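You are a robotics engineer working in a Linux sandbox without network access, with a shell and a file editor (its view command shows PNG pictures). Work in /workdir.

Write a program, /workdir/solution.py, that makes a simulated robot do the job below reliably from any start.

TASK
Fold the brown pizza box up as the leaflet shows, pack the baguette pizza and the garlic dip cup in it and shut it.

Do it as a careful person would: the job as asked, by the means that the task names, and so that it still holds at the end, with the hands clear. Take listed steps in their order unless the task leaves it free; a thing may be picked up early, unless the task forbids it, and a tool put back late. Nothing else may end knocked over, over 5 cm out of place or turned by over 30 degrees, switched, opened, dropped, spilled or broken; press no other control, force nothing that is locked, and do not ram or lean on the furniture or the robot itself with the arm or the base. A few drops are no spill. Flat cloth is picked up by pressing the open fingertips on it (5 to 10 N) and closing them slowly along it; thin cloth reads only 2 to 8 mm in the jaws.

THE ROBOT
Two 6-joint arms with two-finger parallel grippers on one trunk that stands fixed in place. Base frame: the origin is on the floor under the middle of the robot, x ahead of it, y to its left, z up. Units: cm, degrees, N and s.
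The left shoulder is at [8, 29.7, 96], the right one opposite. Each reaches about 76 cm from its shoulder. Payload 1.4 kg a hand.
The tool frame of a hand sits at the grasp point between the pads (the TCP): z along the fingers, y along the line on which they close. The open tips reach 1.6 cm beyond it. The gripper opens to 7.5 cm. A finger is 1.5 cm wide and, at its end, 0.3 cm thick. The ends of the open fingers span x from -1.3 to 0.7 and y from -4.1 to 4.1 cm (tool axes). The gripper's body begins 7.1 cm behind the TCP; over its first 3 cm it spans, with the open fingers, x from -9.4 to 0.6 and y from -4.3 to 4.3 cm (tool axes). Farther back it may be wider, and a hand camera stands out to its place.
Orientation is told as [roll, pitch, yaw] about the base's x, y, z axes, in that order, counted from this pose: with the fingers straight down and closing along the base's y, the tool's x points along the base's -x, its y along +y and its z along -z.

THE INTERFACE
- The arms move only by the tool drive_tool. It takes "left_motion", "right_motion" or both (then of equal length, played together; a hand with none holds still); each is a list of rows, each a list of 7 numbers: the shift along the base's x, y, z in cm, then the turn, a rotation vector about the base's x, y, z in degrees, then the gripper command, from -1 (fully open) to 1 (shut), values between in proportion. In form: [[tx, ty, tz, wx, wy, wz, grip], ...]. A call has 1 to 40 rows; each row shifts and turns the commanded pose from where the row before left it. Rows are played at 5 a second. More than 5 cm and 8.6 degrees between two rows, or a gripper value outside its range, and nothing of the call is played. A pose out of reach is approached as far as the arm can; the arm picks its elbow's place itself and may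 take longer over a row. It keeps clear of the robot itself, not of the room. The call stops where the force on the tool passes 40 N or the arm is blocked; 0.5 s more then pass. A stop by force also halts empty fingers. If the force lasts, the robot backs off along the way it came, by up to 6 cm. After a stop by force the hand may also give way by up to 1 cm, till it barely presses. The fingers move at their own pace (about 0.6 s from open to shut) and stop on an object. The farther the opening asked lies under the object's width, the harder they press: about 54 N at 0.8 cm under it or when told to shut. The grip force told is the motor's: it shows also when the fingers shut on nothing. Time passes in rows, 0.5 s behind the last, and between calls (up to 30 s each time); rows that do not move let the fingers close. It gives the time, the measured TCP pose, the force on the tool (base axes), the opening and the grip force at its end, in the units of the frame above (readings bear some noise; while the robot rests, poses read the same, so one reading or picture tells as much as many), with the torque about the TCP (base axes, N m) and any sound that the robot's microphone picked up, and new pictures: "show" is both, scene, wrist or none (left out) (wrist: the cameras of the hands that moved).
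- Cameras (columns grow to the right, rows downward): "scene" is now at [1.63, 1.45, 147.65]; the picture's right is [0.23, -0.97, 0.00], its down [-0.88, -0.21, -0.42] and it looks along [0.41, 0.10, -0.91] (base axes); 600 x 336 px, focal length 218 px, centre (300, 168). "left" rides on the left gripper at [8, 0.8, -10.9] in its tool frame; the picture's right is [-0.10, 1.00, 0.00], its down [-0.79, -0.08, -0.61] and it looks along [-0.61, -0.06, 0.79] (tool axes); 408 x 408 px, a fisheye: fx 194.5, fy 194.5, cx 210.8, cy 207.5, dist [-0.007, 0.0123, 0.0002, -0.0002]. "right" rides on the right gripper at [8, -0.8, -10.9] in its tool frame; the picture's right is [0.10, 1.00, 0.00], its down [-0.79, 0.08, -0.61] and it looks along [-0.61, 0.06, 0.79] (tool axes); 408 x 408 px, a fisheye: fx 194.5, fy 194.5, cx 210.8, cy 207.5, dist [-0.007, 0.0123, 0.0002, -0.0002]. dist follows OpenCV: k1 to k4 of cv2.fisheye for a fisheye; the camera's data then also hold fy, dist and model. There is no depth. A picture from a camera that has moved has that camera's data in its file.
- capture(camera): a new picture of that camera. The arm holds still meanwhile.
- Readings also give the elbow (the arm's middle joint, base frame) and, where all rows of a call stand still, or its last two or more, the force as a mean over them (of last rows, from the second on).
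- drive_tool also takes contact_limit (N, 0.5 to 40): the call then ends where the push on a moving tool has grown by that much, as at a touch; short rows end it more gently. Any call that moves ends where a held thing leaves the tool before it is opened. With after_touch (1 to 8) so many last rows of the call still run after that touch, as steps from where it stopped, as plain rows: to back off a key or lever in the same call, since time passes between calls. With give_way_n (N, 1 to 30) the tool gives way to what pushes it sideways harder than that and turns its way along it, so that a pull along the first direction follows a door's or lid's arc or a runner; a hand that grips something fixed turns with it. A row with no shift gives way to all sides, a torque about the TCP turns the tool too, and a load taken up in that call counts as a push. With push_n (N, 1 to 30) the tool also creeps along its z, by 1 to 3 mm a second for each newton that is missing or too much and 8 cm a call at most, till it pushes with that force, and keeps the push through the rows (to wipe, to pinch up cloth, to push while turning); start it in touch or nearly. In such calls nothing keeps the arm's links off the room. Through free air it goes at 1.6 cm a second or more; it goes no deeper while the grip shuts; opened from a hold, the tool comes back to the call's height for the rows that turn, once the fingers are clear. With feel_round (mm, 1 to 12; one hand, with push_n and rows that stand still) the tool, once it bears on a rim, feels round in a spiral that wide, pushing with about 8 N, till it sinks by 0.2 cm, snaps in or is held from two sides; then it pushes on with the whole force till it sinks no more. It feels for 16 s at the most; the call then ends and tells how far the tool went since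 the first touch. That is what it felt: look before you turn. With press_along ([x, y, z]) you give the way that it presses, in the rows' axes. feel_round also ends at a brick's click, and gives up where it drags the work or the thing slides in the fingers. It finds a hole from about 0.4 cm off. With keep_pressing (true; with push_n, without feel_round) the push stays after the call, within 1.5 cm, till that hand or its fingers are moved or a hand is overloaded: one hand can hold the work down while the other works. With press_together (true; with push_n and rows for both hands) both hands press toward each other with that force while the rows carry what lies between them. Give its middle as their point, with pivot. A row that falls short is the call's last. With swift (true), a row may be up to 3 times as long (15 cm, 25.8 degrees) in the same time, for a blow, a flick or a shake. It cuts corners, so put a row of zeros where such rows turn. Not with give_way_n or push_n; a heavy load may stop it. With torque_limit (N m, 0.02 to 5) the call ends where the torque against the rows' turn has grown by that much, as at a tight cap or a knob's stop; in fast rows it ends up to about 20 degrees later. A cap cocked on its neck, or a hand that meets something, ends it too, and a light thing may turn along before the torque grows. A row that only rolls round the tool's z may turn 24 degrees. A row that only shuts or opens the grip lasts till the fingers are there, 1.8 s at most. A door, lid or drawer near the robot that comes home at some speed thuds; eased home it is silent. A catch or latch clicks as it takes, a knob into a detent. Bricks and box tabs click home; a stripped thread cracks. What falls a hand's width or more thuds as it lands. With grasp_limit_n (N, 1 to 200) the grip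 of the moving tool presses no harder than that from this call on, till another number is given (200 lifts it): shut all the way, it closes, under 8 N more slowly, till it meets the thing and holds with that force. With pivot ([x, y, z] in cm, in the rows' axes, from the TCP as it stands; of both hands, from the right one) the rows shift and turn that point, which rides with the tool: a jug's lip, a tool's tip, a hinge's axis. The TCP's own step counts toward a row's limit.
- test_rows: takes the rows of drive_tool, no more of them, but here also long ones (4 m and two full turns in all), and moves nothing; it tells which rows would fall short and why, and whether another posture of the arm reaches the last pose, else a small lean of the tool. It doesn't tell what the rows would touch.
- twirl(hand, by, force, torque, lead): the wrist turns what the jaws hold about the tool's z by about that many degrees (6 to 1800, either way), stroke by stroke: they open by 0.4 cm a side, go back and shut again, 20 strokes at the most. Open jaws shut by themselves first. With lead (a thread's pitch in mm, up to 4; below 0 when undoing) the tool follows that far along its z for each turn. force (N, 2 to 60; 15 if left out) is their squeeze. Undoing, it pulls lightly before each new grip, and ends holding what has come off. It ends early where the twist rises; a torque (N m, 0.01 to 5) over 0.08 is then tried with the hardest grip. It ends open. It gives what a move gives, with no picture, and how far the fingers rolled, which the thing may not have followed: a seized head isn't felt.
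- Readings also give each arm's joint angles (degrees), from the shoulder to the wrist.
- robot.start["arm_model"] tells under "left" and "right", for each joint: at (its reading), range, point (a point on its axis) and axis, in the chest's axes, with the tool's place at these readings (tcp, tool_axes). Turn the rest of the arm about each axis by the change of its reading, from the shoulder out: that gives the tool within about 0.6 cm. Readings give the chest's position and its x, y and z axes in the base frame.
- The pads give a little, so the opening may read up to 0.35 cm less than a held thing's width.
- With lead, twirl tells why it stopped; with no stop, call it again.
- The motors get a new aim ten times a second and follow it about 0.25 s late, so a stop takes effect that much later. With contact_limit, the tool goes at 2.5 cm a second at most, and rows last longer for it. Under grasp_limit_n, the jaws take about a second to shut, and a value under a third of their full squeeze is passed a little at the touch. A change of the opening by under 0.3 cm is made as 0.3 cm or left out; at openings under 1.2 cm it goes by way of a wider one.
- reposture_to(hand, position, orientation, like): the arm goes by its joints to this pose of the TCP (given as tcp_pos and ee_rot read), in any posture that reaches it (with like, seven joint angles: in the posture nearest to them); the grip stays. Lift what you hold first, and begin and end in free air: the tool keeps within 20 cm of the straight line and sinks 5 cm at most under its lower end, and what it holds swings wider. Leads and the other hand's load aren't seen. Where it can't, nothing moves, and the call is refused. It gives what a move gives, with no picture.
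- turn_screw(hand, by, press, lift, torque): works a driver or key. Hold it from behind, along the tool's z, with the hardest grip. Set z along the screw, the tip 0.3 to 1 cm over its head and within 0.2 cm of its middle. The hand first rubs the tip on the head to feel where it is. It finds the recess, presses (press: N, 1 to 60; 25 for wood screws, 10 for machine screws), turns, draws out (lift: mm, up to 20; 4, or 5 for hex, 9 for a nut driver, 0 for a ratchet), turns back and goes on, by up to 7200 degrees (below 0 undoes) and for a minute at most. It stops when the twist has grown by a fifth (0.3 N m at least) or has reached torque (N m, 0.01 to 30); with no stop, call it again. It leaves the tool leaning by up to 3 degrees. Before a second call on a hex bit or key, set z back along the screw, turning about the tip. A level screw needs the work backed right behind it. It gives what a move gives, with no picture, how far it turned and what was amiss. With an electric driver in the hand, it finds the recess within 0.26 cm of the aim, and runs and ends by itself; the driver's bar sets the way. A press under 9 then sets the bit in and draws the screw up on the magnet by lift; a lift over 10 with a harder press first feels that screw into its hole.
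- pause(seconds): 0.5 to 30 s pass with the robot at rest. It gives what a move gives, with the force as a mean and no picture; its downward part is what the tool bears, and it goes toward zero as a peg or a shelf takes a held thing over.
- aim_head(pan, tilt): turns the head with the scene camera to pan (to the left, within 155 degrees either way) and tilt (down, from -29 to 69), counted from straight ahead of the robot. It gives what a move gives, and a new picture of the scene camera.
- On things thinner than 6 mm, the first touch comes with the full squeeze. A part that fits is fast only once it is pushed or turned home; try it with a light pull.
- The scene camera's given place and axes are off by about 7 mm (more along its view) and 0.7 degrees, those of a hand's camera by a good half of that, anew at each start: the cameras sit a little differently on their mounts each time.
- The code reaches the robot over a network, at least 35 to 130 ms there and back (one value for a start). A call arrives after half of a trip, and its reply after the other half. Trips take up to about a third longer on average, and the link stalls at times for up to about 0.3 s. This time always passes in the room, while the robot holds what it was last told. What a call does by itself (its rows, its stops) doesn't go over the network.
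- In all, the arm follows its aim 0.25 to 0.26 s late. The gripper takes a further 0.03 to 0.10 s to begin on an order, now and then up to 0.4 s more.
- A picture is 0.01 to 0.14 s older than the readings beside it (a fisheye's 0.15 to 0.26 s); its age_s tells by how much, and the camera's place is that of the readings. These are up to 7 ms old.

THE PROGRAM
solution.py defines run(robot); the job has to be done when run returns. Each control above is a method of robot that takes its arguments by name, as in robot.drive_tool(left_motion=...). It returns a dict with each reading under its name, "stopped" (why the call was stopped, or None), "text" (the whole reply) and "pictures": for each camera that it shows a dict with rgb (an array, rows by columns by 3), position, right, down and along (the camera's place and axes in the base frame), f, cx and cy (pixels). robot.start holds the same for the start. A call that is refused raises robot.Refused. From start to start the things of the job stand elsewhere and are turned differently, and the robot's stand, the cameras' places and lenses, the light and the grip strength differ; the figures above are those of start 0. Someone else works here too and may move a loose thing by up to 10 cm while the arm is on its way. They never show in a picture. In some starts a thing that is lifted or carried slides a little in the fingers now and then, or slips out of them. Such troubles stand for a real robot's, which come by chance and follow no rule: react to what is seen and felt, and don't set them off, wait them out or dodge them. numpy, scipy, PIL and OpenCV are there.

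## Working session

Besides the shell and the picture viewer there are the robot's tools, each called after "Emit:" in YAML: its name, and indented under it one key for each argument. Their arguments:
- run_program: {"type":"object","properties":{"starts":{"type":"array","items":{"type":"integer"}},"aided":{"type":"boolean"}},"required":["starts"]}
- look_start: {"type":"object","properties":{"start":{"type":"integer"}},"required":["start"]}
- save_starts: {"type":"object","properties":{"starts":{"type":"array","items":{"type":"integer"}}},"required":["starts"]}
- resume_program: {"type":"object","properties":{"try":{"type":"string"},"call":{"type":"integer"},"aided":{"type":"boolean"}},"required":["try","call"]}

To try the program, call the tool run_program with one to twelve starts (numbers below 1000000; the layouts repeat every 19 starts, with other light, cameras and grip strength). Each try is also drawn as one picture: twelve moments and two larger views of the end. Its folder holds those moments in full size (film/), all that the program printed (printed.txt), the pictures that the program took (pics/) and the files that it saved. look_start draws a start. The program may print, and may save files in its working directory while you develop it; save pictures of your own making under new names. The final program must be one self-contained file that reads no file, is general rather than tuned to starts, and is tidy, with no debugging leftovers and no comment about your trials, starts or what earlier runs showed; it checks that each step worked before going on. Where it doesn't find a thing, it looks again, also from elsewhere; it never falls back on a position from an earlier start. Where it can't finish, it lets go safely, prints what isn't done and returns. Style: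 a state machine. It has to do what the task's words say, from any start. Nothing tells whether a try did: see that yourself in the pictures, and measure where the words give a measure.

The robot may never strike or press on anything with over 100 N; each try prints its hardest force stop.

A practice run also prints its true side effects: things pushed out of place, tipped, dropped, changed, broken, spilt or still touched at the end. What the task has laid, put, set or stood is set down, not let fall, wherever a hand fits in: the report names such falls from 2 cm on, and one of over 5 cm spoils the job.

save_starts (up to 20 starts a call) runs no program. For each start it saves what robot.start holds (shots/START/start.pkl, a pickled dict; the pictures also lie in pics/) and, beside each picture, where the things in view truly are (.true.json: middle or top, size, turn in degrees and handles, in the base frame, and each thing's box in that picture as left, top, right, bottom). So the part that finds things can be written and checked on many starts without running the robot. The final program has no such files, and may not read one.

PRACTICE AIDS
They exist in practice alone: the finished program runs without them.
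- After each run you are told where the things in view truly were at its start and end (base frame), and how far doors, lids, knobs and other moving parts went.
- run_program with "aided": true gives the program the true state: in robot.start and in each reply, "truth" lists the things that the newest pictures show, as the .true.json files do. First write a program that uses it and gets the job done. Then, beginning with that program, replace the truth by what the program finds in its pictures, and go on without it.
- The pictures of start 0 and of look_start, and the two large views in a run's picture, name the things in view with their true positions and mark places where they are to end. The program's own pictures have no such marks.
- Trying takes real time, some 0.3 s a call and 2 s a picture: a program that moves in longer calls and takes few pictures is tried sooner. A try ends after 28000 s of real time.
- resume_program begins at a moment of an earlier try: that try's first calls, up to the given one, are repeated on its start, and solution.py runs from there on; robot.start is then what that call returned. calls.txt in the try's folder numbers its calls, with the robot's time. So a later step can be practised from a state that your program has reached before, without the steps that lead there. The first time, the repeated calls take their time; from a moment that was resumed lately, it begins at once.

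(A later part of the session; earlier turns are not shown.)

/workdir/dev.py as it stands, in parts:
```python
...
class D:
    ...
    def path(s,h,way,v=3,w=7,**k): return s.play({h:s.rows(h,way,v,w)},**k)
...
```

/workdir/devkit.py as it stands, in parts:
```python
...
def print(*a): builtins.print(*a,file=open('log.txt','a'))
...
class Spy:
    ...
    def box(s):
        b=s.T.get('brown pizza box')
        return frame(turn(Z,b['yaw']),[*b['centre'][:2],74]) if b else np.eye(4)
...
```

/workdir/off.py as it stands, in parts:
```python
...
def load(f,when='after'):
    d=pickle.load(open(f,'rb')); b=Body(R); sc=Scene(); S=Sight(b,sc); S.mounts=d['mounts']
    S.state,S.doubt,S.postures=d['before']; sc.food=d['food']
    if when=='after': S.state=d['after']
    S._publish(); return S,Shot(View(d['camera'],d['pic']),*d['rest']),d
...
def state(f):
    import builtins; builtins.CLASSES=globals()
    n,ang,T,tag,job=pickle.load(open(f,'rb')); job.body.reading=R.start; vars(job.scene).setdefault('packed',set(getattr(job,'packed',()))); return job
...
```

```bash
cd /workdir; cat src/g_fold.py src/l_layout.py src/j_lid.py
```

```text
# ---------------------------------------------------------------- creasing a flap that lies on the table

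Flap = namedtuple('Flap', 'middle outward length spread panels')
FLAPS = {'inner': Flap((0, -14.2), (0, -1), 4.33, 1.9, ('top', 'inner')),
         'flap': Flap((0, 32.), (0, 1), 3.35, 3, ('flap',))}
for _s, _tag in ((1, '+'), (-1, '-')):
    FLAPS['side' + _tag] = Flap((9.05 * _s, 0), (_s, 0), 4.3, 3.5, ('side' + _tag,))
    FLAPS['wing' + _tag] = Flap((8.58 * _s, 23.5), (_s, 0), 3.35, 3, ('wing' + _tag,))


class Stroke:
    """One bend of a flap by one hand.

    The inner fingertip pins the card to the table behind the crease. The outer finger takes the
    flap's edge, and the hand leans inwards about the inner tip while the jaws close. A flat flap
    is lifted by friction alone, so it takes a few strokes, each from the bend that the last one left.
    """

    def __init__(self, box, flap, bend, goal, along, roll, flip, effort=1., most_lean=28.):
        self.length, self.bend, self.roll, self.flip, self.most_lean = flap.length, bend, roll, flip, most_lean
        self.effort, self.choices = effort, (along, roll, flip, effort)
        self.out = box[:3, :3] @ [*flap.outward, 0]
        self.crease = place(box, [*flap.middle, CARD]) + along * cross(Z, self.out)
        self.flat = bend < 11
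        stiff = bend < 4.5 and len(flap.panels) == 1
        self.inset = 1. if stiff else min(6.9 - self.length * cos(bend), self.length * (.8 if bend < 44 else 1.3))
        self.inset = min(self.inset, 2.3) if self.flat else self.inset
        self.lean, self.skew = (-atan(CARD, self.length + self.inset) if self.flat else 0.), 0.
        self.end = min(goal, 30. if stiff else 60. if bend < 18 else 110. if bend < 44 else
                       132. if self.inset < self.length + .5 else 180.)
        self.squeeze = 15. if stiff else 12.
        self.tip = self.crease - self.inset * self.out
        self.last = self.lean, self.start_width()

    def goal(self, lean, width, lift=0., down=0., inward=0., share=0., opening=None):
        """The hand with its inner tip `lift` over its place; the press acts at `share` of the way to the outer tip."""
        R = grip_axes(self.out, -lean - self.skew, self.roll, self.flip)
        across, at = self.flip * R[:, 1], self.tip + lift * Z
        return Goal(frame(R, at + across * width / 2 - TIP * R[:, 2]), width if opening is None else opening,
                    -self.effort * (down * Z + inward * self.out), at + share * width * across)

    def anchor(self, pose, width):
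        """Counts on from where the inner tip has come down; two tips down also tell the hand's true lean."""
        self.tip = place(pose, [0, -self.flip * width / 2, TIP])
        self.inset = (self.crease - self.tip) @ self.out
        if self.flat:
            self.skew = np.clip(atan(self.flip * pose[2, 1], 1) + atan(CARD, width), -3, 3)

    def feel(self, pose, width):
        """With the edge between the jaws, their width tells how far the inner tip is from the crease."""
        self.tip = place(pose, [0, -self.flip * width / 2, TIP])
        self.inset = width + .1 - self.length * cos(self.bend)

    def gain(self):
        """By how much more the flap should stay bent after the stroke."""
        return max(.6 * (self.end - 11) - self.bend, 0)

    def width_at(self, bend, lean):
        if bend - lean < 90:
            return self.length * cos(bend - lean) + self.inset * cos(lean) + CARD / 2 * sin(bend - lean)
        return (self.inset * sin(bend) + CARD) / sin(bend - lean)

    def lean_at(self, bend):
        """The lean at which the flap's edge stays on the same spot of the outer pad."""
        leans = np.linspace(-5, 60, 131)
        overlap = self.length * sin(bend - leans) - self.inset * sin(leans)
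        first = self.length * sin(self.bend - self.lean) - self.inset * sin(self.lean)
        return np.interp(-first, -overlap, leans)

    def start_width(self):
        return min(OPEN, self.width_at(self.bend, self.lean) + .9)

    def hover(self):
        return self.goal(self.lean, self.start_width(), lift=self.length * sin(self.bend) + 1.5)

    def landing(self):
        width = self.start_width()
        return [self.goal(self.lean, width, lift=1), self.goal(self.lean, width),
                self.goal(self.lean, width, down=18, share=.5 if self.flat else 0)]

    def taking(self):
        width = self.width_at(self.bend, self.lean)
        return [self.goal(self.lean, self.start_width(), down=23, inward=4, share=.25 * self.flat),
                self.goal(self.lean, width, down=23, inward=4, share=.25 * self.flat, opening=width - 1.2 * (self.bend < 35))]

    def bending(self):
        goals = []
        for bend in np.r_[[self.bend] * 3 * int(self.bend < 18), np.linspace(self.bend, self.end, 9)[1:]]:
            lean = self.lean_at(bend) if self.bend < 44 else self.most_lean * min(1, (bend - self.bend) / 40)
            if lean > self.most_lean + 2 and self.bend < 18:
                break
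            lean = min(lean, self.most_lean)
            width, over = self.width_at(bend, lean), np.clip((bend - 115) / 35, 0, 1)
            goals.append(self.goal(lean, width, down=26 - 3 * over, inward=(5.5 if self.flat else 4.5) * (1 - .5 * over),
                                   share=-.15 + .85 * over, opening=max(width - (1.3 if self.bend < 18 else .6), 0)))
            self.last, reached = (lean, width), bend
        self.end = reached
        return goals

    def outline(self):
        return [self.landing()[-1], *self.bending()[::-3], self.hover()]

    def leaving(self):
        """The tip keeps the card pinned until the flap has sprung back."""
        lean, width = self.last
        wide = min(OPEN, width + 4.5)
        opening = [self.goal(lean * (1 - .6 * t), width + (wide - width) * t, down=20) for t in (.25, .5, .75, 1, 1)]
        return opening + [self.goal(.4 * lean, wide), self.goal(.2 * lean, wide, lift=self.length + 1.5)]


# ---------------------------------------------------------------- sharing out the table

class Layout:
    """Finds places for the box, and for the loose food that is in the way there."""
    # Rectangles in the box's frame as (half width, from v, to v)
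    BLANK = [(13.6, -15, 14.4), (9.3, -19.1, 35.6), (12.2, 14, 31.5)]
    WORK = [(15.5, -9, 31), (14, -16.5, 0), (9.5, -20, 37), (6.5, -28, 0)]
    BOX, BOX_WORK = [(9.6, -10, 35.6), (12.2, 14, 31.5)], [(11, -12, 37), (14, 14, 31), (5, -19, 0)]

    def __init__(self, scene):
        self.scene, self.loose = scene, scene.loose()
        self.own, self.work = (self.BLANK, self.WORK) if scene.angles['front'] < 70 else (self.BOX, self.BOX_WORK)
        self.low = scene.clutter[scene.clutter[:, 2] < scene.table + 2]

    @cached_property
    def spots(self):
        return {name: self._spots(name) for name in self.loose}

    @staticmethod
    def outside(rectangles, box, points):
        """Seen from above, how far the points are outside the rectangles."""
        u, v = np.moveaxis((points[..., :2] - box[:2, 3]) @ box[:2, :2], -1, 0)
        offs = [(abs(u) - half, np.maximum(v0 - v, v - v1)) for half, v0, v1 in rectangles]
        return np.min([np.hypot(np.maximum(a, 0), np.maximum(b, 0)) + np.minimum(np.maximum(a, b), 0) for a, b in offs], 0)

    @staticmethod
    def spine(name, pose):
        """Points along a food's middle; it reaches half its width beyond them."""
        half = (FOOD[name].length - FOOD[name].width) / 2
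        return place(pose, np.outer(np.linspace(-half, half, 5), X))[:, :2]

    def _spots(self, name):
        """Poses on the free table, with their spines and their margins to the edges and the clutter."""
        scene, radius = self.scene, FOOD[name].width / 2
        grid = np.mgrid[28:67:1.5, scene.right_edge + radius + .8:14:1.2, 0:180:30 if name == 'baguette' else 180]
        poses = np.array([frame(turn(Z, yaw), [x, y, scene.table]) for x, y, yaw in grid.reshape(3, -1).T])
        spines = np.array([self.spine(name, pose) for pose in poses])
        from_clutter = cdist(spines.reshape(-1, 2), self.low[:, :2]).min(1, initial=99).reshape(-1, 5) - 4
        margins = np.minimum((spines - [scene.front_edge + .5, scene.right_edge]).min(2) + .5, from_clutter).min(1) - radius
        return poses[margins > 1], spines[margins > 1], margins[margins > 1]

    def _leeway(self, name, spines, station):
        """How far a food is from the work at the station and from the box's way there."""
        ways = [self.outside(self.own, between(self.scene.box, station, t), spines) for t in (.33, .67)]
        return np.min([self.outside(self.work, station, spines), *ways], 0).min(-1) - FOOD[name].width / 2

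    def _places(self, name, station, others):
        """Poses for a food, the cheapest first, that keep off the spines of the others."""
        poses, spines, margins = self.spots[name]
        margins = np.minimum(margins, self._leeway(name, spines, station) + .2)
        margins = np.minimum(margins, self.outside(self.own, self.scene.box, spines).min(1) - 2.9)
        for spine in others:
            margins = np.minimum(margins, np.linalg.norm(spines[:, :, None] - spine, axis=-1).min((1, 2)) - 6.8)
        costs = (np.linalg.norm(poses[:, :2, 3] - self.scene.food[name][:2, 3], axis=1) / 60
                 + np.maximum(poses[:, 0, 3] - 55, 0) / 25 + np.maximum(2.5 - margins, 0) / 5)
        return [(poses[k], costs[k]) for k in np.argsort(costs) if margins[k] > .7]

    def nearer(self, name):
        """Free places within easy reach for a food, each with its cost."""
        poses, spines, margins = self.spots[name]
        margins = np.minimum(margins, self.outside(self.own, self.scene.box, spines).min(1) - 5)
        for each in self.loose:
            spine = self.spine(each, self.scene.food[each])
            margins = np.minimum(margins, np.linalg.norm(spines[:, :, None] - spine, axis=-1).min((1, 2)) - 6.8 * (each != name))
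        costs = abs(poses[:, 0, 3] - 42) / 15 + np.linalg.norm(poses[:, :2, 3] - self.scene.food[name][:2, 3], axis=1) / 60
        return [(poses[k], costs[k]) for k in np.argsort(costs) if margins[k] > 1.2]

    def in_the_way(self, station, slack=0.):
        return [name for name in self.loose if self._leeway(name, self.spine(name, self.scene.food[name]), station) < -slack]

    def borne(self, station):
        """How far the spots at which the fingers pin the card lie within the table's edges."""
        pinned = place(station, [(-7.5, 0, 0), (-7, 23.5, 0), (0, self.own[1][1] - 1.5, 0)])
        return min(pinned[:, 0].min() - self.scene.front_edge, pinned[2, 1] - self.scene.right_edge)

    def clearing(self, station):
        """The cost of clearing a station, and the moves for it: each a food with the places that it may go to."""
        now = {name: self.spine(name, self.scene.food[name]) for name in self.loose}
        in_the_way = self.in_the_way(station)
        if not in_the_way:
            return 0, []
        plans = [(np.inf, [])]
        for order in [in_the_way[:1]] * (len(in_the_way) == 1) + [self.loose, self.loose[::-1]] * (len(self.loose) > 1):
            ends, moves = {name: now[name] for name in self.loose if name not in order}, {}
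            for name in sorted(order):  # the long baguette has the first choice
                earlier = [now[n] for n in order[order.index(name) + 1:]]
                moves[name] = self._places(name, station, [*ends.values(), *earlier])
                if not moves[name]:
                    break
                ends[name] = self.spine(name, moves[name][0][0])
            else:
                plans.append((sum(1 + moves[name][0][1] for name in order), [(name, moves[name]) for name in order]))
        return min(plans, key=lambda plan: plan[0])

    def stations(self, near, count=180):
        """Places for the box that the table bears and that can be cleared, the best first."""
        scene, found = self.scene, []
        for x, y, yaw in np.mgrid[34:50:1., 5:22:2., -6:20:4.].reshape(3, -1).T:
            pose = frame(turn(Z, yaw), [x, y, scene.table])
            if self.borne(pose) > 1:
                cramped = max(2 - self.outside(self.work, pose, self.low).min(initial=99), 0)
                found.append((np.linalg.norm(([x, y, yaw] - near) * [1, .5, .35]) + 3 * cramped, pose))
        found = sorted(found, key=lambda pair: pair[0])[:count]
        found = [(cost + self.clearing(pose)[0], pose) for cost, pose in found]
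        return [pose for cost, pose in sorted(found, key=lambda pair: pair[0]) if cost < np.inf]



# ---------------------------------------------------------------- the lid

def lid_point(opened, along, off):
    """A point of the lid as (v, z), with the back wall and lid bent by `opened` in all; `off` counts inwards."""
    back = min(opened - np.clip(opened / 5, 0, 14), 90)
    hinge = np.array([9.55 + 4.32 * cos(back), CARD / 2 + 4.32 * sin(back)])
    return hinge + along * np.array([cos(opened), sin(opened)]) + off * np.array([-sin(opened), cos(opened)])


class LidLift:
    """Takes the flat lid by its flap and bends it up far enough to get behind it."""

    def __init__(self, scene, top, roll, flip):
        self.box, self.flap, self.top, self.roll, self.flip = scene.box, scene.angles['flap'], top, roll, flip
        self.rest = .45 * (top - 25)

    def goal(self, opened, width, back_off=0.):
        R = grip_axes(self.box[:3, 1], 90 - self.flap - opened * .85, self.roll, self.flip)
        tip = place(self.box, [0, *lid_point(opened, 18.13 + cos(self.flap), sin(self.flap))])
        return Goal(frame(R, tip - (TIP + back_off) * R[:, 2]), width)

    def hover(self):
        return self.goal(0, 4., 4)

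    def lifting(self):
        return [self.goal(opened, 0.) for opened in np.linspace(0, self.top, 10)[1:]]

    def lowering(self):
        return [self.goal(opened, 0.) for opened in np.linspace(self.top, self.rest, 7)[1:]]

    def leaving(self):
        return [self.goal(self.rest, 4.)] * 3 + [self.goal(self.rest, 4., 4)]

    def outline(self):
        return [self.hover(), *self.lifting()[::-3]]


class LidPush:
    """Shut fingers push the lid from behind, `u` off its middle; the hand's roll changes on the way."""
    ALONG, LOWEST = 13., 14.  # where it is pushed, and the least angle at which the fingers get behind it
    ROLLS = [((first, last), abs(first) / 120 + abs(last) / 70) for first in (-15, -28, -42) for last in (0, -12, -24)]

    def __init__(self, scene, end, u, rolls, flip):
        self.box, self.end, self.u, self.rolls, self.flip = scene.box, end, u, rolls, flip
        self.first = max(scene.opened(), self.LOWEST)

    def goal(self, opened, push=0., aside=0., lift=0.):
        lean = np.interp(opened, [20, 60, 100, 160], [55, 52, 42, 26])
        v, z = lid_point(opened, np.interp(opened, [60, 160], [15.3, self.ALONG]), -np.interp(opened + lean, [70, 110], [2.6, .3]))
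        R = grip_axes(self.box[:3, 1], lean, np.interp(opened, [45, 120], self.rolls), self.flip)
        return tip_goal(R, place(self.box, [self.u, v + aside, max(z, .6) + lift]), push * self.box[:3, :3] @ [0, -sin(opened), cos(opened)])

    def hover(self):
        return self.goal(self.first, aside=5, lift=2)

    def pushing(self):
        steps = int((self.end - self.first) / 6) + 3
        return [self.goal(self.first, aside=4)] + [self.goal(opened, 1.5) for opened in np.linspace(self.first, self.end, steps)]

    def leaving(self, rest):
        return [self.goal(opened) for opened in np.linspace(self.end - 6, rest, 6)] + [self.goal(rest, aside=5)]

    def outline(self):
        return [self.goal(self.first, aside=4), *[self.goal(opened) for opened in np.linspace(self.end, 60, 4)]]


class LidShut(LidPush):
    """Pushes the lid until it is ajar. The rear fingertip then keeps it down, while the front one
    reaches over its edge, bends the flap in and leads it behind the front wall.
    """
    LOWEST, AJAR, ENTERED = 24., 160., 173.
    LED = -7.8  # the v at which the fingertip leads the flap down

    def __init__(self, scene, u, rolls, flip):
        super().__init__(scene, self.AJAR, u, rolls, flip)

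    def straddle(self, opened, front, pull=0., press=1.5, lift=0.):
        """The rear fingertip on the lid and the front one at (v, z) = `front`."""
        rear = lid_point(opened, self.ALONG, -.3)
        span = front - rear
        R = grip_axes(self.box[:3, 1], atan(span[1], -span[0]), self.rolls[1], self.flip)
        middle, at = (place(self.box, [self.u, *point]) + lift * Z for point in (rear + span / 2, rear))
        return Goal(frame(R, middle - TIP * R[:, 2]), np.linalg.norm(span), pull * self.box[:3, 1] - press * Z, at)

    def reaching(self):
        along = [self.straddle(self.AJAR, lid_point(self.AJAR, self.ALONG + width, -.3 - .1 * width)) for width in np.arange(.8, 7.3, .8)]
        return along + [self.straddle(self.AJAR, lid_point(self.AJAR, 20.15, depth)) for depth in (0, 1, 1.9)]

    def leading(self, opened):
        return np.array([self.LED, lid_point(opened, 18.13, 0)[1] - 2])

    def bending(self):
        first, last = lid_point(self.AJAR, 20.15, 1.9), self.leading(165)
        return [self.straddle(self.AJAR + 5 * t, first + t * (last - first), 2.5 * t) for t in np.linspace(0, 1, 7)[1:]]

    def entering(self):
        return [self.straddle(opened, self.leading(opened), 2.5) for opened in np.linspace(165, self.ENTERED, 5)[1:]]

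    def pressing(self, press=10., lift=0.):
        return self.straddle(180, np.array([-9.9, 5.9]), 0, press, lift)

    def closing(self):
        return [self.straddle(174, np.array([-8.6, 5.3]), 1.5), self.straddle(175, np.array([-9.5, 5.8])), self.pressing(3), self.pressing()]

    def outline(self):
        return super().outline() + [self.reaching()[-1], self.entering()[-1], self.pressing()]
```

```bash
cd /workdir; cat > t.py <<'E'
exec(open('off.py').read())
j=state('runs/084_start69/state_71.pkl'); print(j.scene.front_edge,j.scene.right_edge,j.scene.box[:3,3])
ims=[]
for n in (135,139):
    import os
    f=f'runs/084_start69/shot_{n:04d}.pkl'
    if os.path.exists(f):
        S,sh,d=load(f); im=d['pic']['rgb']; ims.append(im)
print(sorted(glob.glob('runs/084_start69/shot_01[34]*')))
E
python3 t.py; ls runs/084_start69/film
```

```text
34.5 -18.0 [42.88514311 15.33706397 74.00765221]
['runs/084_start69/shot_0135.pkl', 'runs/084_start69/shot_0138.pkl', 'runs/084_start69/shot_0145.pkl', 'runs/084_start69/shot_0147.pkl', 'runs/084_start69/shot_0149.pkl']
00_0s.png
01_107s.png
02_222s.png
03_375s.png
04_409s.png
05_462s.png
06_487s.png
07_510s.png
08_545s.png
09_555s.png
10_598s.png
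11_633s.png
```

```bash
cd /workdir; awk '/=== raise_back/,0' runs/084_start64/log.txt | cut -c1-150 | head -90
```

```text
=== raise_back at #530 t=1278 #530 
  #558 see l ok 303 1.00 0.2 -0.4 -0.2 -0.4 top=86/82~0 flap=61/64~2 inner=93/97~0
=== pack at #558 t=1357 #558 back=38 lid=2 flap=64
  #561 food baguette  28.5 -8.6 -60.0 true 28.4 -8.3 75.3 -59.0 0.0
CARRY left baguette 28.5 -8.6 -60.0 -> 40.1 17.4 -40.6 true 28.4 -8.3 75.3 -59.0 0.0
  #564 food baguette  28.5 -8.7 -60.0 true 28.4 -8.3 75.3 -59.0 0.0
  #567 held left 4.52 3.4 0.0 0.0 -1.0 true 28.5 -8.3 75.3 -59.0 0.0
  #568 box moved 8.1 12.8 26.0
  #568 held left 4.39 2.9 0.0 -0.0 -1.0 true 39.6 17.4 75.9 -40.0 2.0
  #569 see l NO 0 0.00 -7.9 -13.3 -0.2 -26.6 lid=5/1~1 top=86/82~0 flap=61/64~2 inner=93/97~0
  #569 food baguette {'held': True} 38.6 18.6 -37.5 true 39.6 17.4 75.9 -40.0 2.0
  #570 box moved 0.5 0.2 2.0
  #571 box moved 0.4 0.7 3.0
  #572 see l NO 0 0.00 -8.8 -14.2 -0.2 -31.6 lid=5/1~1 top=86/82~0 flap=61/64~2 inner=93/97~0
  #572 food baguette  41.0 16.4 -43.5 true 41.0 16.5 75.3 -43.0 0.0
  #574 see l NO 0 0.00 -8.8 -14.2 -0.2 -31.6 lid=5/1~1 top=86/82~0 flap=61/64~3 inner=93/97~0
  #574 food baguette  41.1 16.4 -43.5 true 41.0 16.5 75.3 -43.0 0.0
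  #576 see r NO 0 0.00 -8.8 -14.2 -0.2 -31.6 lid=5/1~1 top=86/82~0 flap=61/64~3 inner=93/97~0
  #576 food cup  39.0 -15.3 0.0 true 39.2 -15.0 75.4 -1.0 0.0
CARRY right cup 39.0 -15.3 0.0 -> 35.3 11.8 64.4 true 39.2 -15.0 75.4 -1.0 0.0
  #579 see r NO 6 0.18 -8.8 -14.2 -0.2 -31.6 lid=5/1~1 top=86/82~0 flap=61/64~3 inner=93/97~0
  #579 food cup  39.1 -15.3 0.0 true 39.2 -15.0 75.4 -1.0 0.0
  #582 held right 5.1 7.3 0.0 0.0 -1.0 true 39.2 -15.0 75.5 -1.0 0.0
  #583 held right 5.1 7.7 0.0 0.0 -1.0 true 35.1 11.6 80.5 63.0 0.0
  #584 see r NO 1 0.01 -8.8 -14.2 -0.2 -31.6 lid=5/1~1 top=86/82~0 flap=61/64~3 inner=93/97~0
  #584 food cup {'held': True} 35.4 11.3 63.6 true 35.1 11.6 80.5 63.0 0.0
  #587 see r NO 1 0.01 -8.8 -14.2 -0.2 -31.6 lid=5/1~1 top=86/82~0 flap=61/64~3 inner=93/97~0
  #587 food cup  35.5 11.7 64.4 true 35.2 11.9 75.4 63.0 0.0
  #591 see l NO 3 0.01 -8.8 -14.2 -0.2 -31.6 lid=5/1~1 top=86/82~0 flap=61/64~3 inner=93/97~0
  #591 food baguette  41.2 16.0 -43.5 true 41.0 16.5 75.3 -43.0 0.0
  #593 see l NO 1 0.01 -8.8 -14.2 -0.2 -31.6 lid=5/1~1 top=86/82~0 flap=61/64~3 inner=93/97~0
  #593 food cup  35.2 11.5 64.4 true 35.2 11.9 75.4 63.0 0.0
=== shut at #593 t=1456 #593 back=34
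  #596 see r ok 181 0.92 -0.0 -0.3 -0.2 -0.3 top=86/82~0 inner=93/97~0
SLIDE 48.1 29.9 35.7 -> 48.0 21.0 18.0
  slide from 48.1 29.9 35.7 ('left', '-3 6', '0.9 0.5 0.0', '0.0 0.0 -1.0')
  #602 box moved 1.0 -7.3 -11.0
  #605 see s NO 76 0.38 -1.1 -2.0 -0.2 -10.0 lid=4/0~1 top=86/82~0 inner=93/97~0
  slide from 48.9 22.6 24.4 ('left', '-3 6', '0.9 0.5 0.0', '0.0 0.0 -1.0')
  #612 box moved 0.5 -1.4 -4.0
  slide from 49.3 21.1 20.6 ('left', '-3 6', '0.9 0.5 0.0', '0.0 0.0 -1.0')
  #621 box moved -0.6 0.0 -2.0
  slid 48.6 21.0 19.2
  #630 see l ok 157 0.77 0.0 -0.5 -0.2 0.2 top=86/82~0 inner=93/97~0
  #632 box moved 0.6 -0.4 -5.0
  #633 box moved -1.6 3.7 4.0
  #636 box moved 0.4 -0.7 0.0
  #638 box moved 0.6 -0.2 0.0
  #640 box moved -1.6 2.7 0.0
  #641 see l NO 16 0.09 1.6 -5.9 -0.2 2.2 back=89/79~4 bear-=95/89~1 bear+=93/89~1 lid=90/63~20 top=86/82~0 flap=86/35~2 inner=93/97~0
  #643 see l ok 171 0.65 0.2 -0.3 -0.2 -0.7 bear-=95/89~1 bear+=93/89~2 top=86/82~0 flap=86/36~2 inner=93/97~0
  #648 see r NO 110 0.31 0.2 -0.2 -0.2 -0.7 back=83/43~1 bear-=95/88~2 bear+=93/88~2 lid=63/46~1 top=86/82~0 flap=86/36~2 inner=93/97~0
  #649 see s NO 82 0.34 0.2 -0.2 -0.2 -0.7 back=83/43~1 bear-=95/88~2 bear+=93/88~2 lid=63/46~1 top=86/82~0 flap=86/36~2 inner=93/97~0
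  hold: the box is not where it was
shut: the box is not where it was
  #652 see s NO 128 0.40 0.2 -0.2 -0.2 -0.7 back=83/43~1 bear-=95/88~2 bear+=93/88~2 lid=63/46~1 top=86/82~0 flap=86/36~2 inner=93/97~0
  #652 see s NO 138 0.43 -2.8 0.3 -0.2 -26.5 back=83/43~1 bear-=95/88~2 bear+=93/88~2 lid=63/46~1 top=86/82~0 flap=86/36~2 inner=93/97~0
  #654 see s NO 139 0.43 -2.8 0.3 -0.2 -26.5 back=83/43~2 bear-=95/88~2 bear+=93/88~2 lid=63/46~1 top=86/82~0 flap=86/36~2 inner=93/97~0
  #654 see s NO 141 0.44 -2.8 0.3 -0.2 -25.0 back=83/43~2 bear-=95/88~2 bear+=93/88~2 lid=63/46~2 top=86/82~0 flap=86/36~2 inner=93/97~0
  #656 see s NO 143 0.45 -2.8 0.3 -0.2 -25.0 back=83/43~2 bear-=95/88~2 bear+=93/88~2 lid=63/46~2 top=86/82~0 flap=86/36~2 inner=93/97~0
  #656 see s NO 144 0.45 -2.8 -0.2 -0.2 -27.4 back=83/43~2 bear-=95/88~2 bear+=93/88~2 lid=63/46~2 top=86/82~0 flap=86/36~3 inner=93/97~0
=== shut at #656 t=1605 #656 back=43 bear-=88 bear+=88 lid=46 flap=36
  #660 see r NO 126 0.52 -2.8 -0.2 -0.2 -27.4 back=83/43~2 bear-=95/88~2 bear+=93/88~2 lid=63/46~2 top=86/82~0 flap=86/36~3 inner=93/97~0
  #661 see s ok 140 0.57 -2.3 0.8 -0.3 -20.0 back=89/43~1 bear-=95/88~2 bear+=93/88~2 lid=69/46~2 top=86/82~0 flap=86/36~3 inner=93/97~0
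  #664 see r NO 57 0.23 -2.3 0.8 -0.3 -20.0 back=89/43~1 bear-=95/88~2 bear+=93/88~2 lid=69/46~2 top=86/82~0 flap=86/36~3 inner=93/97~0
  #665 see s ok 132 0.55 -2.2 0.8 -0.3 -19.6 back=90/43~1 bear-=95/88~2 bear+=93/88~2 lid=69/46~1 top=86/82~0 flap=85/36~3 inner=93/97~0
  hold: the right hand has slipped off the box
shut: the right hand has slipped off the box
  #671 see s NO 140 0.44 -2.2 0.8 -0.3 -19.6 back=90/43~1 bear-=95/88~2 bear+=93/88~2 lid=69/46~2 top=86/82~0 flap=85/36~3 inner=93/97~0
  #671 see s NO 140 0.44 -2.2 0.3 -0.3 -20.7 back=90/43~2 bear-=95/88~2 bear+=93/88~2 lid=69/46~2 top=86/82~0 flap=85/36~3 inner=93/97~0
  #673 see s NO 136 0.42 -2.2 0.3 -0.3 -20.7 back=90/43~2 bear-=95/88~2 bear+=93/88~2 lid=69/46~2 top=86/82~0 flap=85/36~3 inner=93/97~0
  #673 see s NO 137 0.42 -1.7 0.3 -0.3 -19.2 back=90/43~2 bear-=95/88~2 bear+=93/88~3 lid=69/46~2 top=86/82~0 flap=85/36~3 inner=93/97~0
  #675 see s NO 147 0.46 -1.7 0.3 -0.3 -19.2 back=90/43~2 bear-=95/88~3 bear+=93/88~3 lid=69/46~2 top=86/82~0 flap=85/36~3 inner=93/97~0
  #675 see s NO 147 0.46 -1.7 0.3 -0.3 -19.0 back=90/43~2 bear-=95/88~3 bear+=93/88~3 lid=69/46~2 top=86/82~0 flap=85/36~3 inner=93/97~0
=== shut at #675 t=1643 #675 
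  #678 see r NO 55 0.21 -1.7 0.3 -0.3 -19.0 back=90/43~2 bear-=95/88~3 bear+=93/88~3 lid=69/46~2 top=86/82~0 flap=85/36~3 inner=93/97~0
  #679 see s ok 159 0.55 -2.0 0.9 -0.3 -18.5 back=90/43~2 bear-=95/88~3 bear+=93/88~3 lid=70/46~2 top=86/82~0 flap=85/36~3 inner=93/97~0
  hold: the right hand has slipped off the box
shut: the right hand has slipped off the box
  #685 see s NO 148 0.46 -2.0 0.9 -0.3 -18.5 back=90/43~2 bear-=95/88~3 bear+=93/88~3 lid=70/46~2 top=86/82~0 flap=85/36~3 inner=93/97~0
  #685 see s NO 143 0.45 -2.0 0.4 -0.3 -19.6 back=90/43~2 bear-=95/88~3 bear+=93/88~3 lid=70/46~2 top=86/82~0 flap=85/36~3 inner=93/97~0
  #687 see s NO 138 0.43 -2.0 0.4 -0.3 -19.6 back=90/43~2 bear-=95/88~3 bear+=93/88~3 lid=70/46~2 top=86/82~0 flap=85/36~3 inner=93/97~0
  #687 see s NO 138 0.43 -2.0 0.4 -0.3 -19.4 back=90/43~2 bear-=95/88~3 bear+=93/88~3 lid=70/46~2 top=86/82~0 flap=85/36~3 inner=93/97~0
  #689 see s NO 156 0.48 -2.0 0.4 -0.3 -19.4 back=90/43~2 bear-=95/88~3 bear+=93/88~3 lid=70/46~2 top=86/82~0 flap=85/36~3 inner=93/97~0
  #689 see s NO 156 0.48 -2.0 0.4 -0.3 -19.2 back=90/43~2 bear-=95/88~3 bear+=93/88~3 lid=70/46~2 top=86/82~0 flap=85/36~3 inner=93/97~0
=== shut at #689 t=1677 #689 
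  #692 see r NO 122 0.43 -2.0 0.4 -0.3 -19.2 back=90/43~2 bear-=95/88~3 bear+=93/88~3 lid=70/46~2 top=86/82~0 flap=85/36~3 inner=93/97~0
  #693 see s NO 155 0.55 -2.0 0.4 -0.3 -19.2 back=90/43~2 bear-=95/88~3 bear+=93/88~3 lid=70/46~2 top=86/82~0 flap=85/36~3 inner=93/97~0
  hold: the box is not where it was
shut: the box is not where it was
```

```bash
cd /workdir; for s in 64 65 67 60; do echo "--- $s"; awk '/=== roll_front/,/^roll_front:/' runs/084_start$s/log.txt | awk '/^roll_front:/{print; exit} {print}' | grep -E "R r|! stopped|box moved|roll_front:|RIDGE|hold:|R l.*tip [4-9]" | cut -c1-125 | sed -n '5,30p' | sed 's/   R r //; s/|.*tip/tip/; s/; the commanded.*//'; done
```

```text
--- 64
#315 91 42 17 tip -5.1 -8.6 5.1 lean 38 w 4.71 1.0 F -1 -2 4 c 0
#316 90 66 17 tip -5.0 -8.1 4.0 lean 30 w 4.42 1.3 F 1 1 4 c 0
#317 91 88 18 tip -5.0 -8.0 2.9 lean 20 w 4.13 0.0 F 1 -2 4 c 0
#318 90 98 30 tip -5.1 -8.4 2.4 lean 9 w 2.96 4.9 F -0 -3 5 c 0
#319 91 98 50 tip -5.1 -8.8 2.2 lean 2 w 2.11 7.4 F -0 -4 3 c 0
#320 90 97 44 tip -4.9 -8.4 1.7 lean 1 w 2.99 3.0 F -0 -3 6 c 0
#321 90 97 58 tip -4.6 -9.0 1.7 lean 1 w 2.08 9.9 F 0 -0 3 c 0
#322 89 96 61 tip -4.6 -9.0 1.6 lean 1 w 2.0 20.4 F 0 -1 2 c 0
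#323 90 93 65 tip -4.5 -9.0 1.7 lean 1 w 1.92 28.7 F 0 -1 3 c 0
#324 90 90 69 tip -4.6 -9.0 1.7 lean 1 w 1.87 29.5 F -1 -1 2 c 0
#325 90 86 76 tip -4.7 -9.0 1.7 lean 1 w 1.74 37.5 F -0 -1 3 c 0
#326 90 85 77 tip -4.7 -9.0 1.7 lean 1 w 1.74 31.7 F -0 -2 2 c 0
#327 89 85 77 tip -4.7 -8.9 1.6 lean 1 w 1.74 16.3 F 2 1 11 c 0
#328 52 56 44 tip -5.1 -11.5 8.5 lean 0 w 7.46 0.0 F -1 -0 -0 c 0
roll_front: the inner wall does not roll over
--- 65
#287 91 54 11 tip -5.2 -8.8 4.5 lean 37 w 4.7 0.6 F 0 -4 5 c 0
#288 91 92 11 tip -5.1 -8.6 3.0 lean 26 w 4.42 1.4 F 1 -1 4 c 0
#289 91 98 24 tip -5.3 -7.9 2.4 lean 12 w 3.68 2.9 F -1 -2 6 c 0
#290 91 98 48 tip -5.3 -8.4 2.1 lean 5 w 2.4 6.0 F -2 -5 6 c 0
#291 90 98 45 tip -5.2 -8.1 1.6 lean 1 w 3.14 2.1 F -0 -3 5 c 0
#292 90 97 58 tip -4.9 -8.7 1.5 lean 1 w 2.21 10.8 F -0 0 3 c 0
#293 89 96 61 tip -4.9 -8.8 1.5 lean 1 w 2.11 18.3 F -1 -1 4 c 0
#294 90 91 68 tip -4.9 -8.8 1.5 lean 1 w 2.02 26.1 F -1 -2 3 c 0
#295 90 88 72 tip -4.9 -8.9 1.5 lean 1 w 1.92 27.4 F -1 -2 3 c 0
#296 90 82 82 tip -5.0 -8.9 1.5 lean 1 w 1.76 32.5 F -2 -2 3 c 0
#297 90 81 83 tip -5.0 -8.9 1.5 lean 1 w 1.73 31.8 F -2 -1 4 c 0
#298 90 81 83 tip -5.0 -8.9 1.4 lean 1 w 1.73 16.4 F 0 -1 12 c 0
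#299 52 56 47 tip -5.1 -11.5 8.3 lean 0 w 7.49 0.1 F -0 0 -2 c 0
roll_front: the inner wall does not roll over
--- 67
#319 0 11 1 tip -5.6 -20.5 7.1 lean 45 w 0.0 39.0 F 0 -0 1 c 0
#321 0 11 1 tip -5.8 -20.4 1.3 lean 45 w 0.0 38.9 F -1 -1 1 c 0
#322 -0 11 2 tip -5.9 -18.6 0.3 lean 45 w 0.0 39.3 F -0 -8 4 c 0
#323 91 27 10 tip -6.1 -9.8 5.4 lean 45 w 4.66 0.1 F 0 -3 3 c 0
#324 91 52 13 tip -6.1 -9.0 4.7 lean 37 w 4.66 0.1 F 1 -3 4 c 0
#325 91 84 14 tip -6.1 -8.7 3.6 lean 27 w 4.39 0.9 F -0 -2 6 c 0
#326 91 98 17 tip -6.1 -7.8 2.8 lean 15 w 3.81 1.0 F -1 -3 6 c 0
#327 91 98 37 tip -6.1 -8.2 2.5 lean 7 w 2.79 7.2 F -0 -2 6 c 0
#328 91 98 56 tip -6.1 -8.6 2.4 lean 2 w 1.97 8.0 F 0 -0 6 c 0
#329 91 97 46 tip -5.9 -8.1 1.7 lean 1 w 3.09 1.7 F 0 -2 5 c 0
#330 90 97 59 tip -5.6 -8.7 1.7 lean 1 w 2.21 13.8 F -2 -1 2 c 0
#331 89 96 61 tip -5.6 -8.7 1.7 lean 1 w 2.18 18.7 F -1 0 2 c 0
#332 90 90 70 tip -5.7 -8.8 1.6 lean 1 w 2.01 25.4 F -2 -2 2 c 0
#333 90 86 75 tip -5.7 -8.8 1.6 lean 1 w 1.9 28.0 F -0 -2 3 c 0
#334 90 78 88 tip -5.8 -8.8 1.7 lean 1 w 1.63 32.0 F -1 -3 3 c 0
#335 90 77 89 tip -5.8 -8.8 1.7 lean 1 w 1.6 22.1 F -1 -1 4 c 0
#336 89 78 90 tip -5.8 -8.8 1.6 lean 2 w 1.6 15.5 F -0 -1 10 c 0
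#337 52 56 51 tip -5.9 -11.2 8.7 lean 0 w 7.48 0.1 F -1 -1 -1 c 0
roll_front: the inner wall does not roll over
--- 60
  #313 box moved 0.9 -0.8 3.0
  #314 box moved -0.6 0.6 0.0
  #322 box moved 1.0 -0.4 1.0
  #323 box moved -0.8 0.7 0.0
  #331 box moved 0.1 0.6 2.0
  #332 box moved -1.2 1.2 0.0
  #340 box moved 0.4 -0.6 1.0
  #341 box moved -0.7 0.7 1.0
#349 0 4 11 tip -3.4 -20.4 7.2 lean 44 w 0.0 45.2 F -1 0 -0 c 0
#351 0 4 11 tip -3.6 -20.2 1.6 lean 45 w 0.0 46.0 F 0 0 0 c 0
#352 -0 5 11 tip -3.6 -18.2 0.5 lean 44 w 0.0 45.2 F 0 -5 2 c 0
#353 91 17 24 tip -3.8 -9.3 5.8 lean 45 w 4.67 0.0 F 0 -4 2 c 0
#354 91 35 30 tip -3.8 -8.5 5.1 lean 37 w 4.67 0.2 F 1 -4 5 c 0
#355 91 63 31 tip -3.8 -8.1 4.0 lean 27 w 4.41 1.5 F -0 -2 6 c 0
#356 91 60 48 tip -3.7 -7.4 3.6 lean 16 w 4.1 0.0 F 0 -3 6 c 0
  #357 ! stopped in row 5 (right hand): the held thing left the tool
#357 88 66 66 tip -3.6 -8.2 3.4 lean 10 w 2.89 2.7 F -0 0 1 c 0
  #359 ! stopped in row 3 (right hand): the held thing left the tool
#359 87 68 68 tip -3.6 -8.3 3.4 lean 8 w 2.66 3.1 F -1 -0 1 c 0
  #361 ! stopped in row 2 (right hand): the held thing left the tool
#361 87 68 68 tip -3.6 -8.4 3.4 lean 8 w 2.66 1.1 F -0 0 2 c 0
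  #363 ! stopped in row 10 (right hand): the held thing left the tool
#363 88 82 79 tip -3.6 -8.6 2.2 lean 3 w 1.9 3.1 F 1 0 0 c 0
#365 90 76 73 tip -3.5 -8.0 1.6 lean 1 w 2.96 1.9 F -0 -2 4 c 0
#366 89 76 92 tip -3.4 -8.8 1.5 lean 1 w 1.63 8.7 F 2 1 2 c 0
#367 90 70 110 tip -3.5 -9.1 1.5 lean 0 w 0.87 18.2 F -1 -4 1 c 0
```

```bash
cd /workdir; sed -n '/^class Sight/,$p' src/d_sight.py
```

```text
class Sight:
    """A Kalman filter over the box's place, its folds and the errors of the arms and cameras, fed by pictures."""
    PLACE, FOLDS = slice(0, 4), slice(4, 18)
    OWN = {'left': slice(18, 43), 'right': slice(43, 68), 'scene': slice(68, 74)}
    FINGERTIP = np.array([.68, .19, TIP])  # as the camera sees it; y counts from the pad

    def __init__(self, body, scene):
        self.body, self.scene = body, scene
        self.state = np.r_[44, 12, scene.table, 0, np.zeros(14), Arm.USUAL, Arm.USUAL, np.zeros(6)]
        self.doubt = np.diag(np.r_[30, 30, 2, 40, np.full(14, .3), Arm.SPREAD, Arm.SPREAD, .5, .5, .5, .5, .5, .9] ** 2)
        self.mounts = {hand: inverse(body.read_pose(hand)) @ View(hand, body.reading['pictures'][hand]).given for hand in HANDS}
        self.postures = {hand: body.joints(hand) for hand in HANDS}
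        self.locked = set()
        self._publish()

    def _publish(self):
        for name in self.scene.packed & set(self.scene.food):
            self.scene.food[name] = self._box(self.state) @ inverse(self.scene.box) @ self.scene.food[name]
        self.scene.box, self.scene.table = self._box(self.state), self.state[2]
        self.scene.angles = dict(zip(HINGES, self.state[self.FOLDS]))
        for hand in HANDS:
            self.body.arms[hand].errors = self.state[self.OWN[hand]]

    @staticmethod
    def _box(state):
        return frame(turn(Z, state[3]), state[:3])

    def _frames(self, state):
        return np.array([*panel_frames(dict(zip(HINGES, state[self.FOLDS]))).values()])

    def camera(self, shot, state=None):
        """Where the camera truly was."""
        name = shot.view.camera
        errors = (self.state if state is None else state)[self.OWN[name]]
        if name == 'scene':
            return shot.view.given @ nudge(errors)
        return self.body.arms[name].true_pose(shot.read, shot.load, errors) @ self.mounts[name] @ nudge(errors[Arm.CAMERA])

    def shoot(self, camera):
        body = self.body
        view = View(camera, body.robot.capture(camera=camera)['pictures'][camera])
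        arms = np.vstack([body.balls(hand) + [0, 0, 0, .2 if hand == camera else 1] for hand in HANDS])
        if camera == 'scene':
            return Shot(view, None, None, None, arms)
        return Shot(view, view.given @ inverse(self.mounts[camera]), body.load(camera), body.width(camera), arms)

    # What the robot's own work changes

    def box_may_move(self, shift, spin, to=None):
        if to is not None:
            self.state[[0, 1, 3]] = *to[:2, 3], atan(to[1, 0], to[0, 0])
        self.doubt[[0, 1, 3], [0, 1, 3]] += np.square([shift, shift, spin])
        self._publish()

    def expect(self, spread, **angles):
        """These folds should now stand at these angles, each give or take `spread`."""
        for name, angle in angles.items():
            k = self.FOLDS.start + HINGES.index(name)
            self.state[k], self.doubt[k], self.doubt[:, k] = angle, 0, 0
            self.doubt[k, k] = spread ** 2
        self._publish()

    def lock(self, **angles):
        """These folds are held at these angles for good."""
        self.locked |= set(angles)
        self.expect(.3, **angles)

    def may_bend(self, spread, **shares):
        """These folds may have moved together, each by its share of `spread`."""
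        way = np.zeros(len(self.state))
        way[self.FOLDS] = [shares.get(name, 0) for name in HINGES]
        self.doubt += spread ** 2 * np.outer(way, way)

    def spread(self, *names):
        """The doubt that is left about the sum of these folds."""
        picked = [self.FOLDS.start + HINGES.index(name) for name in names]
        return np.sqrt(self.doubt[np.ix_(picked, picked)].sum())

    def telling(self, eye, name):
        """How well an eye at this place can read a fold's angle."""
        way = np.r_[np.zeros(4), np.array(HINGES) == name, np.zeros(len(self.state) - 18)]
        eye, marks = place(inverse(self.scene.box), eye), []
        for off in np.array([-1, 0, .7]) * min(self.spread(name), 15):
            frames = self._frames(self.state + off * way)
            edges = Edges(frames, eye)
            moves = Edges.placed(self._frames(self.state + (off + 1) * way), edges.panel, edges.local) - edges.points
            shifts = (moves * edges.aside).sum(1) / np.linalg.norm(edges.points - eye, axis=1)
            face_on = abs((unit(edges.points - eye) * frames[edges.panel, :3, 2]).sum(1))
            marks.append(np.linalg.norm(shifts * np.where(edges.outer, 1, .4) * np.minimum(face_on / .25, 1)))
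        return min(marks)

    # Fitting the box to a picture

    def _edges(self, shot, state):
        """The edges in view, with their pixels and their outward normals in the picture."""
        view, box = shot.view, self._box(state)
        camera = inverse(box) @ self.camera(shot, state)
        edges = Edges(self._frames(state), camera[:3, 3])
        pixels = view.project(camera, edges.points)
        along = unit(view.project(camera, edges.points + .1 * edges.along) - pixels)
        normals = along[:, ::-1] * [1, -1]
        normals *= np.sign(((view.project(camera, edges.points + .1 * edges.aside) - pixels) * normals).sum(1))[:, None]
        hiding = np.vstack([shot.hiding, self.scene.food_balls()])
        keep = (sample(np.float32(view.inside), pixels) > .9) & ~behind(hiding, place(box, camera[:3, 3]), place(box, edges.points), .15)
        return edges.panel[keep], edges.local[keep], edges.outer[keep], pixels[keep], normals[keep]

    @staticmethod
    def _profile(view, outer, pixels, normals, steps):
        """How much of an edge there is at these steps along each normal, from 0 to about 1."""
        def at(image, shift):
            return sample(image, pixels[:, None] + normals[:, None] * (steps + shift)[:, None])
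        step = .6 * (at(view.card, -1) - at(view.card, 1)) + .5 * (at(view.card, -3) - at(view.card, 3))
        ridge = np.tanh((at(view.busy, 0) - (at(view.busy, -5) + at(view.busy, 5)) / 2) / .06)
        return np.where(outer[:, None], step, ridge), np.minimum(at(view.clear, -3.5), at(view.clear, 3.5)) > .9

    def _agreement(self, shot, state, panels):
        panel, _, outer, pixels, normals = self._edges(shot, state)
        picked = np.isin(panel, panels)
        strength, clear = self._profile(shot.view, outer[picked], pixels[picked], normals[picked], np.arange(-1.5, 1.6, .75))
        return ((strength.max(1, initial=0) - .35) * clear.all(1)).sum()

    def _scan(self, shot, state, doubt):
        """Tries the doubtful folds through their whole range; gives the state and the panels that were not made out."""
        unseen = []
        spreads, ways = np.linalg.eigh(doubt[self.FOLDS, self.FOLDS])
        doubtful = [(np.sqrt(s), w) for s, w in zip(spreads[::-1], ways.T[::-1]) if s > 3.5 ** 2]
        for spread, way in doubtful * (1 + (len(doubtful) > 1)):
            way = np.r_[np.zeros(4), way, np.zeros(len(state) - 18)]
            panels = np.flatnonzero(abs(self._frames(state + way) - self._frames(state)).max((1, 2)) > .03)
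            done = (state - self.state) @ way
            steps = np.arange(-3 * spread, 3 * spread, 1.5 if len(panels) > 3 else 2.5)
            trials = [(step, state + (step - done) * way) for step in steps]
            trials = [(step, trial) for step, trial in trials if trial[self.FOLDS][abs(way[self.FOLDS]) > .3].min() > -25]
            scores = [self._agreement(shot, trial, panels) - (step / spread) ** 2 for step, trial in trials]
            unseen = [k for k in unseen if k not in panels]
            if max(scores) > 2.5:
                state = trials[np.argmax(scores)][1]
            else:
                unseen += list(panels)
        return state, unseen

    def _tips(self, shot):
        """The fingertips in the tool's frame and in the picture."""
        if shot.view.camera == 'scene' or shot.width < OPEN - .2:
            return np.zeros((0, 3)), np.zeros((0, 2))
        mount = self.mounts[shot.view.camera]
        tips = [(self.FINGERTIP + Y * shot.width / 2) * [1, s, 1] for s in (-1, 1)]
        found = [(tip, shot.view.fingertip(shot.view.project(mount, tip))) for tip in tips]
        found = [pair for pair in found if pair[1] is not None]
        return np.reshape([tip for tip, _ in found], (-1, 3)), np.reshape([pixel for _, pixel in found], (-1, 2))

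    def _refine(self, shot, state, doubt, skipped, rounds, widest):
        """Pulls the state to the nearest edges; gives it with its doubt and the count and share of edges that fit."""
        view, own = shot.view, self.OWN[shot.view.camera]
        tips, tip_pixels = self._tips(shot)
        free = np.r_[0:18, own.start:own.stop]
        for k in range(rounds):
            if k % 3 == 0:
                found = self._edges(shot, state)
                panel, local, outer, _, normals = (a[~np.isin(found[0], skipped)] for a in found)

                def predict(x):
                    pixels = view.project(inverse(self._box(x)) @ self.camera(shot, x), Edges.placed(self._frames(x), panel, local))
                    seen = view.project(self.mounts[view.camera] @ nudge(x[own][Arm.CAMERA]), tips) if len(tips) else tip_pixels
                    return pixels, np.r_[(pixels * normals).sum(1), seen.ravel()]
                base = predict(state)[1]
                slopes = np.zeros((len(base), len(state)))
                slopes[:, free] = np.transpose([predict(state + step)[1] - base for step in .02 * np.eye(len(state))[free]]) / .02
                vague = 3 * np.sqrt(((slopes @ doubt) * slopes).sum(1))[:len(panel)]
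            pixels, now = predict(state)
            reach = np.maximum(np.minimum(vague, widest) * .6 ** k, 2.5)
            steps = np.arange(-reach.max(initial=3) - 1, reach.max(initial=3) + 1.1, .25)
            strength, clear = self._profile(view, outer, pixels, normals, steps)
            strength *= clear & (abs(steps) < reach[:, None] + 1)
            best = steps[np.argmax(strength * np.exp(-.3 * (steps / reach[:, None]) ** 2), 1)]
            peak = np.where(abs(steps - best[:, None]) < 2, strength, 0)
            top = peak.max(1, initial=0)
            share = np.maximum(peak - .75 * top[:, None], 0)
            misses = np.r_[share @ steps / (share.sum(1) + 1e-9), tip_pixels.ravel() - now[len(panel):]]
            trust = np.r_[(top > .35) * np.where(outer, 1 / 1.5 ** 2, 1 / 3 ** 2), np.full(tips.size // 3 * 2, 2.)]
            scale = np.r_[np.maximum(reach / 3, .8), np.full(tips.size // 3 * 2, max(8 * .6 ** k, 1.))]
            move = np.zeros(len(state))
            for _ in range(4):
                weights = trust / (1 + ((misses - slopes @ move) / scale) ** 2)
                after = np.linalg.inv(np.linalg.inv(doubt) + slopes.T @ (weights[:, None] * slopes))
                move = after @ (slopes.T @ (weights * misses) + np.linalg.solve(doubt, self.state - state))
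            state = state + move
        fits = ((top > .35) & (abs(misses - slopes @ move)[:len(panel)] < 1.3))[outer]
        return state, (after + after.T) / 2, fits.sum(), fits.sum() / max(clear[outer][:, len(steps) // 2].sum(), 1)

    def _search(self, shot, span, spin):
        """The state with the box where its shape best matches the card in the picture."""
        view, state, camera = shot.view, self.state.copy(), self.camera(shot)
        edges = Edges(self._frames(state), place(inverse(self._box(state)), camera[:3, 3]))
        around = (edges.points + 1.6 * edges.aside)[edges.outer][::3]
        points = np.vstack([(edges.points - 1.2 * edges.aside)[edges.outer][::3], self.scene.box_points()[::9], around])
        signs = np.r_[np.ones(len(points) - len(around)), -1.5 * np.ones(len(around))]
        image = blur((view.card - .5) * view.clear, 1)
        for reach, turns, pitch in ((span, spin, 1.5), (1.5, 4, .5)):
            shifts = np.mgrid[-reach:reach + .1:pitch, -reach:reach + .1:pitch, 0:1].reshape(3, -1).T + state[:3]
            yaws = state[3] + np.arange(-turns, turns + .1, 2.6 * pitch)
            scores = np.array([sample(image, view.project(camera, shifts[:, None] + points @ turn(Z, yaw).T)) @ signs for yaw in yaws])
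            best = np.unravel_index(scores.argmax(), scores.shape)
            state[:4] = *shifts[best[1]], yaws[best[0]]
        return state

    def _fit(self, shot, state, doubt, widest):
        vague = np.sqrt(np.diag(doubt)[self.FOLDS]) > 3.5
        if vague.any():
            moved = abs(self._frames(state + np.r_[np.zeros(4), vague, np.zeros(len(state) - 18)]) - self._frames(state))
            state = self._refine(shot, state, doubt, np.flatnonzero(moved.max((1, 2)) > 1e-6), 3, widest)[0]
        state, unseen = self._scan(shot, state, doubt)
        return self._refine(shot, state, doubt, unseen, 6, 7 if vague.any() else widest)

    def _forget_posture(self, shot):
        hand = shot.view.camera
        posture = joints_of(hand, shot.read)
        kept = np.exp(-np.linalg.norm(posture - self.postures[hand]) / 50 - .05)
        picked = np.arange(len(self.state))[self.OWN[hand]][Arm.PASSING]
        self.postures[hand] = posture
        self.state[picked] *= kept
        self.doubt[picked] *= kept
        self.doubt[:, picked] *= kept
        self.doubt[picked, picked] += (1 - kept ** 2) * Arm.SPREAD[Arm.PASSING] ** 2

    def find(self, shot):
        """Looks for the box all over the bench."""
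        self.box_may_move(10, 15, self._box(self._search(shot, 27, 40)))
        return self.observe(shot)

    def observe(self, shot, span=12., spin=24.):
        """Updates the estimate from a picture; tells whether the box was made out in it."""
        if shot.view.camera in HANDS:
            self._forget_posture(shot)
        creeping = [abs(angle) > 5 and name not in self.locked for name, angle in self.scene.angles.items()]
        self.doubt[self.FOLDS, self.FOLDS] += np.diag(creeping) * .5 ** 2
        state, doubt, count, share = self._fit(shot, self.state, self.doubt, 14)
        if share < .75 and span:
            loose = self.doubt.copy()
            loose[[0, 1, 3], [0, 1, 3]] += 16, 16, 50
            again = self._fit(shot, self._search(shot, span, spin), loose, 14)
            if again[3] > share + .1 and again[2] > count:
                state, doubt, count, share = again
        self.last = count, share
        if count < 20 or share < .55:
            return False
        self.state, self.doubt = state, doubt
        self._publish()
        return True
```

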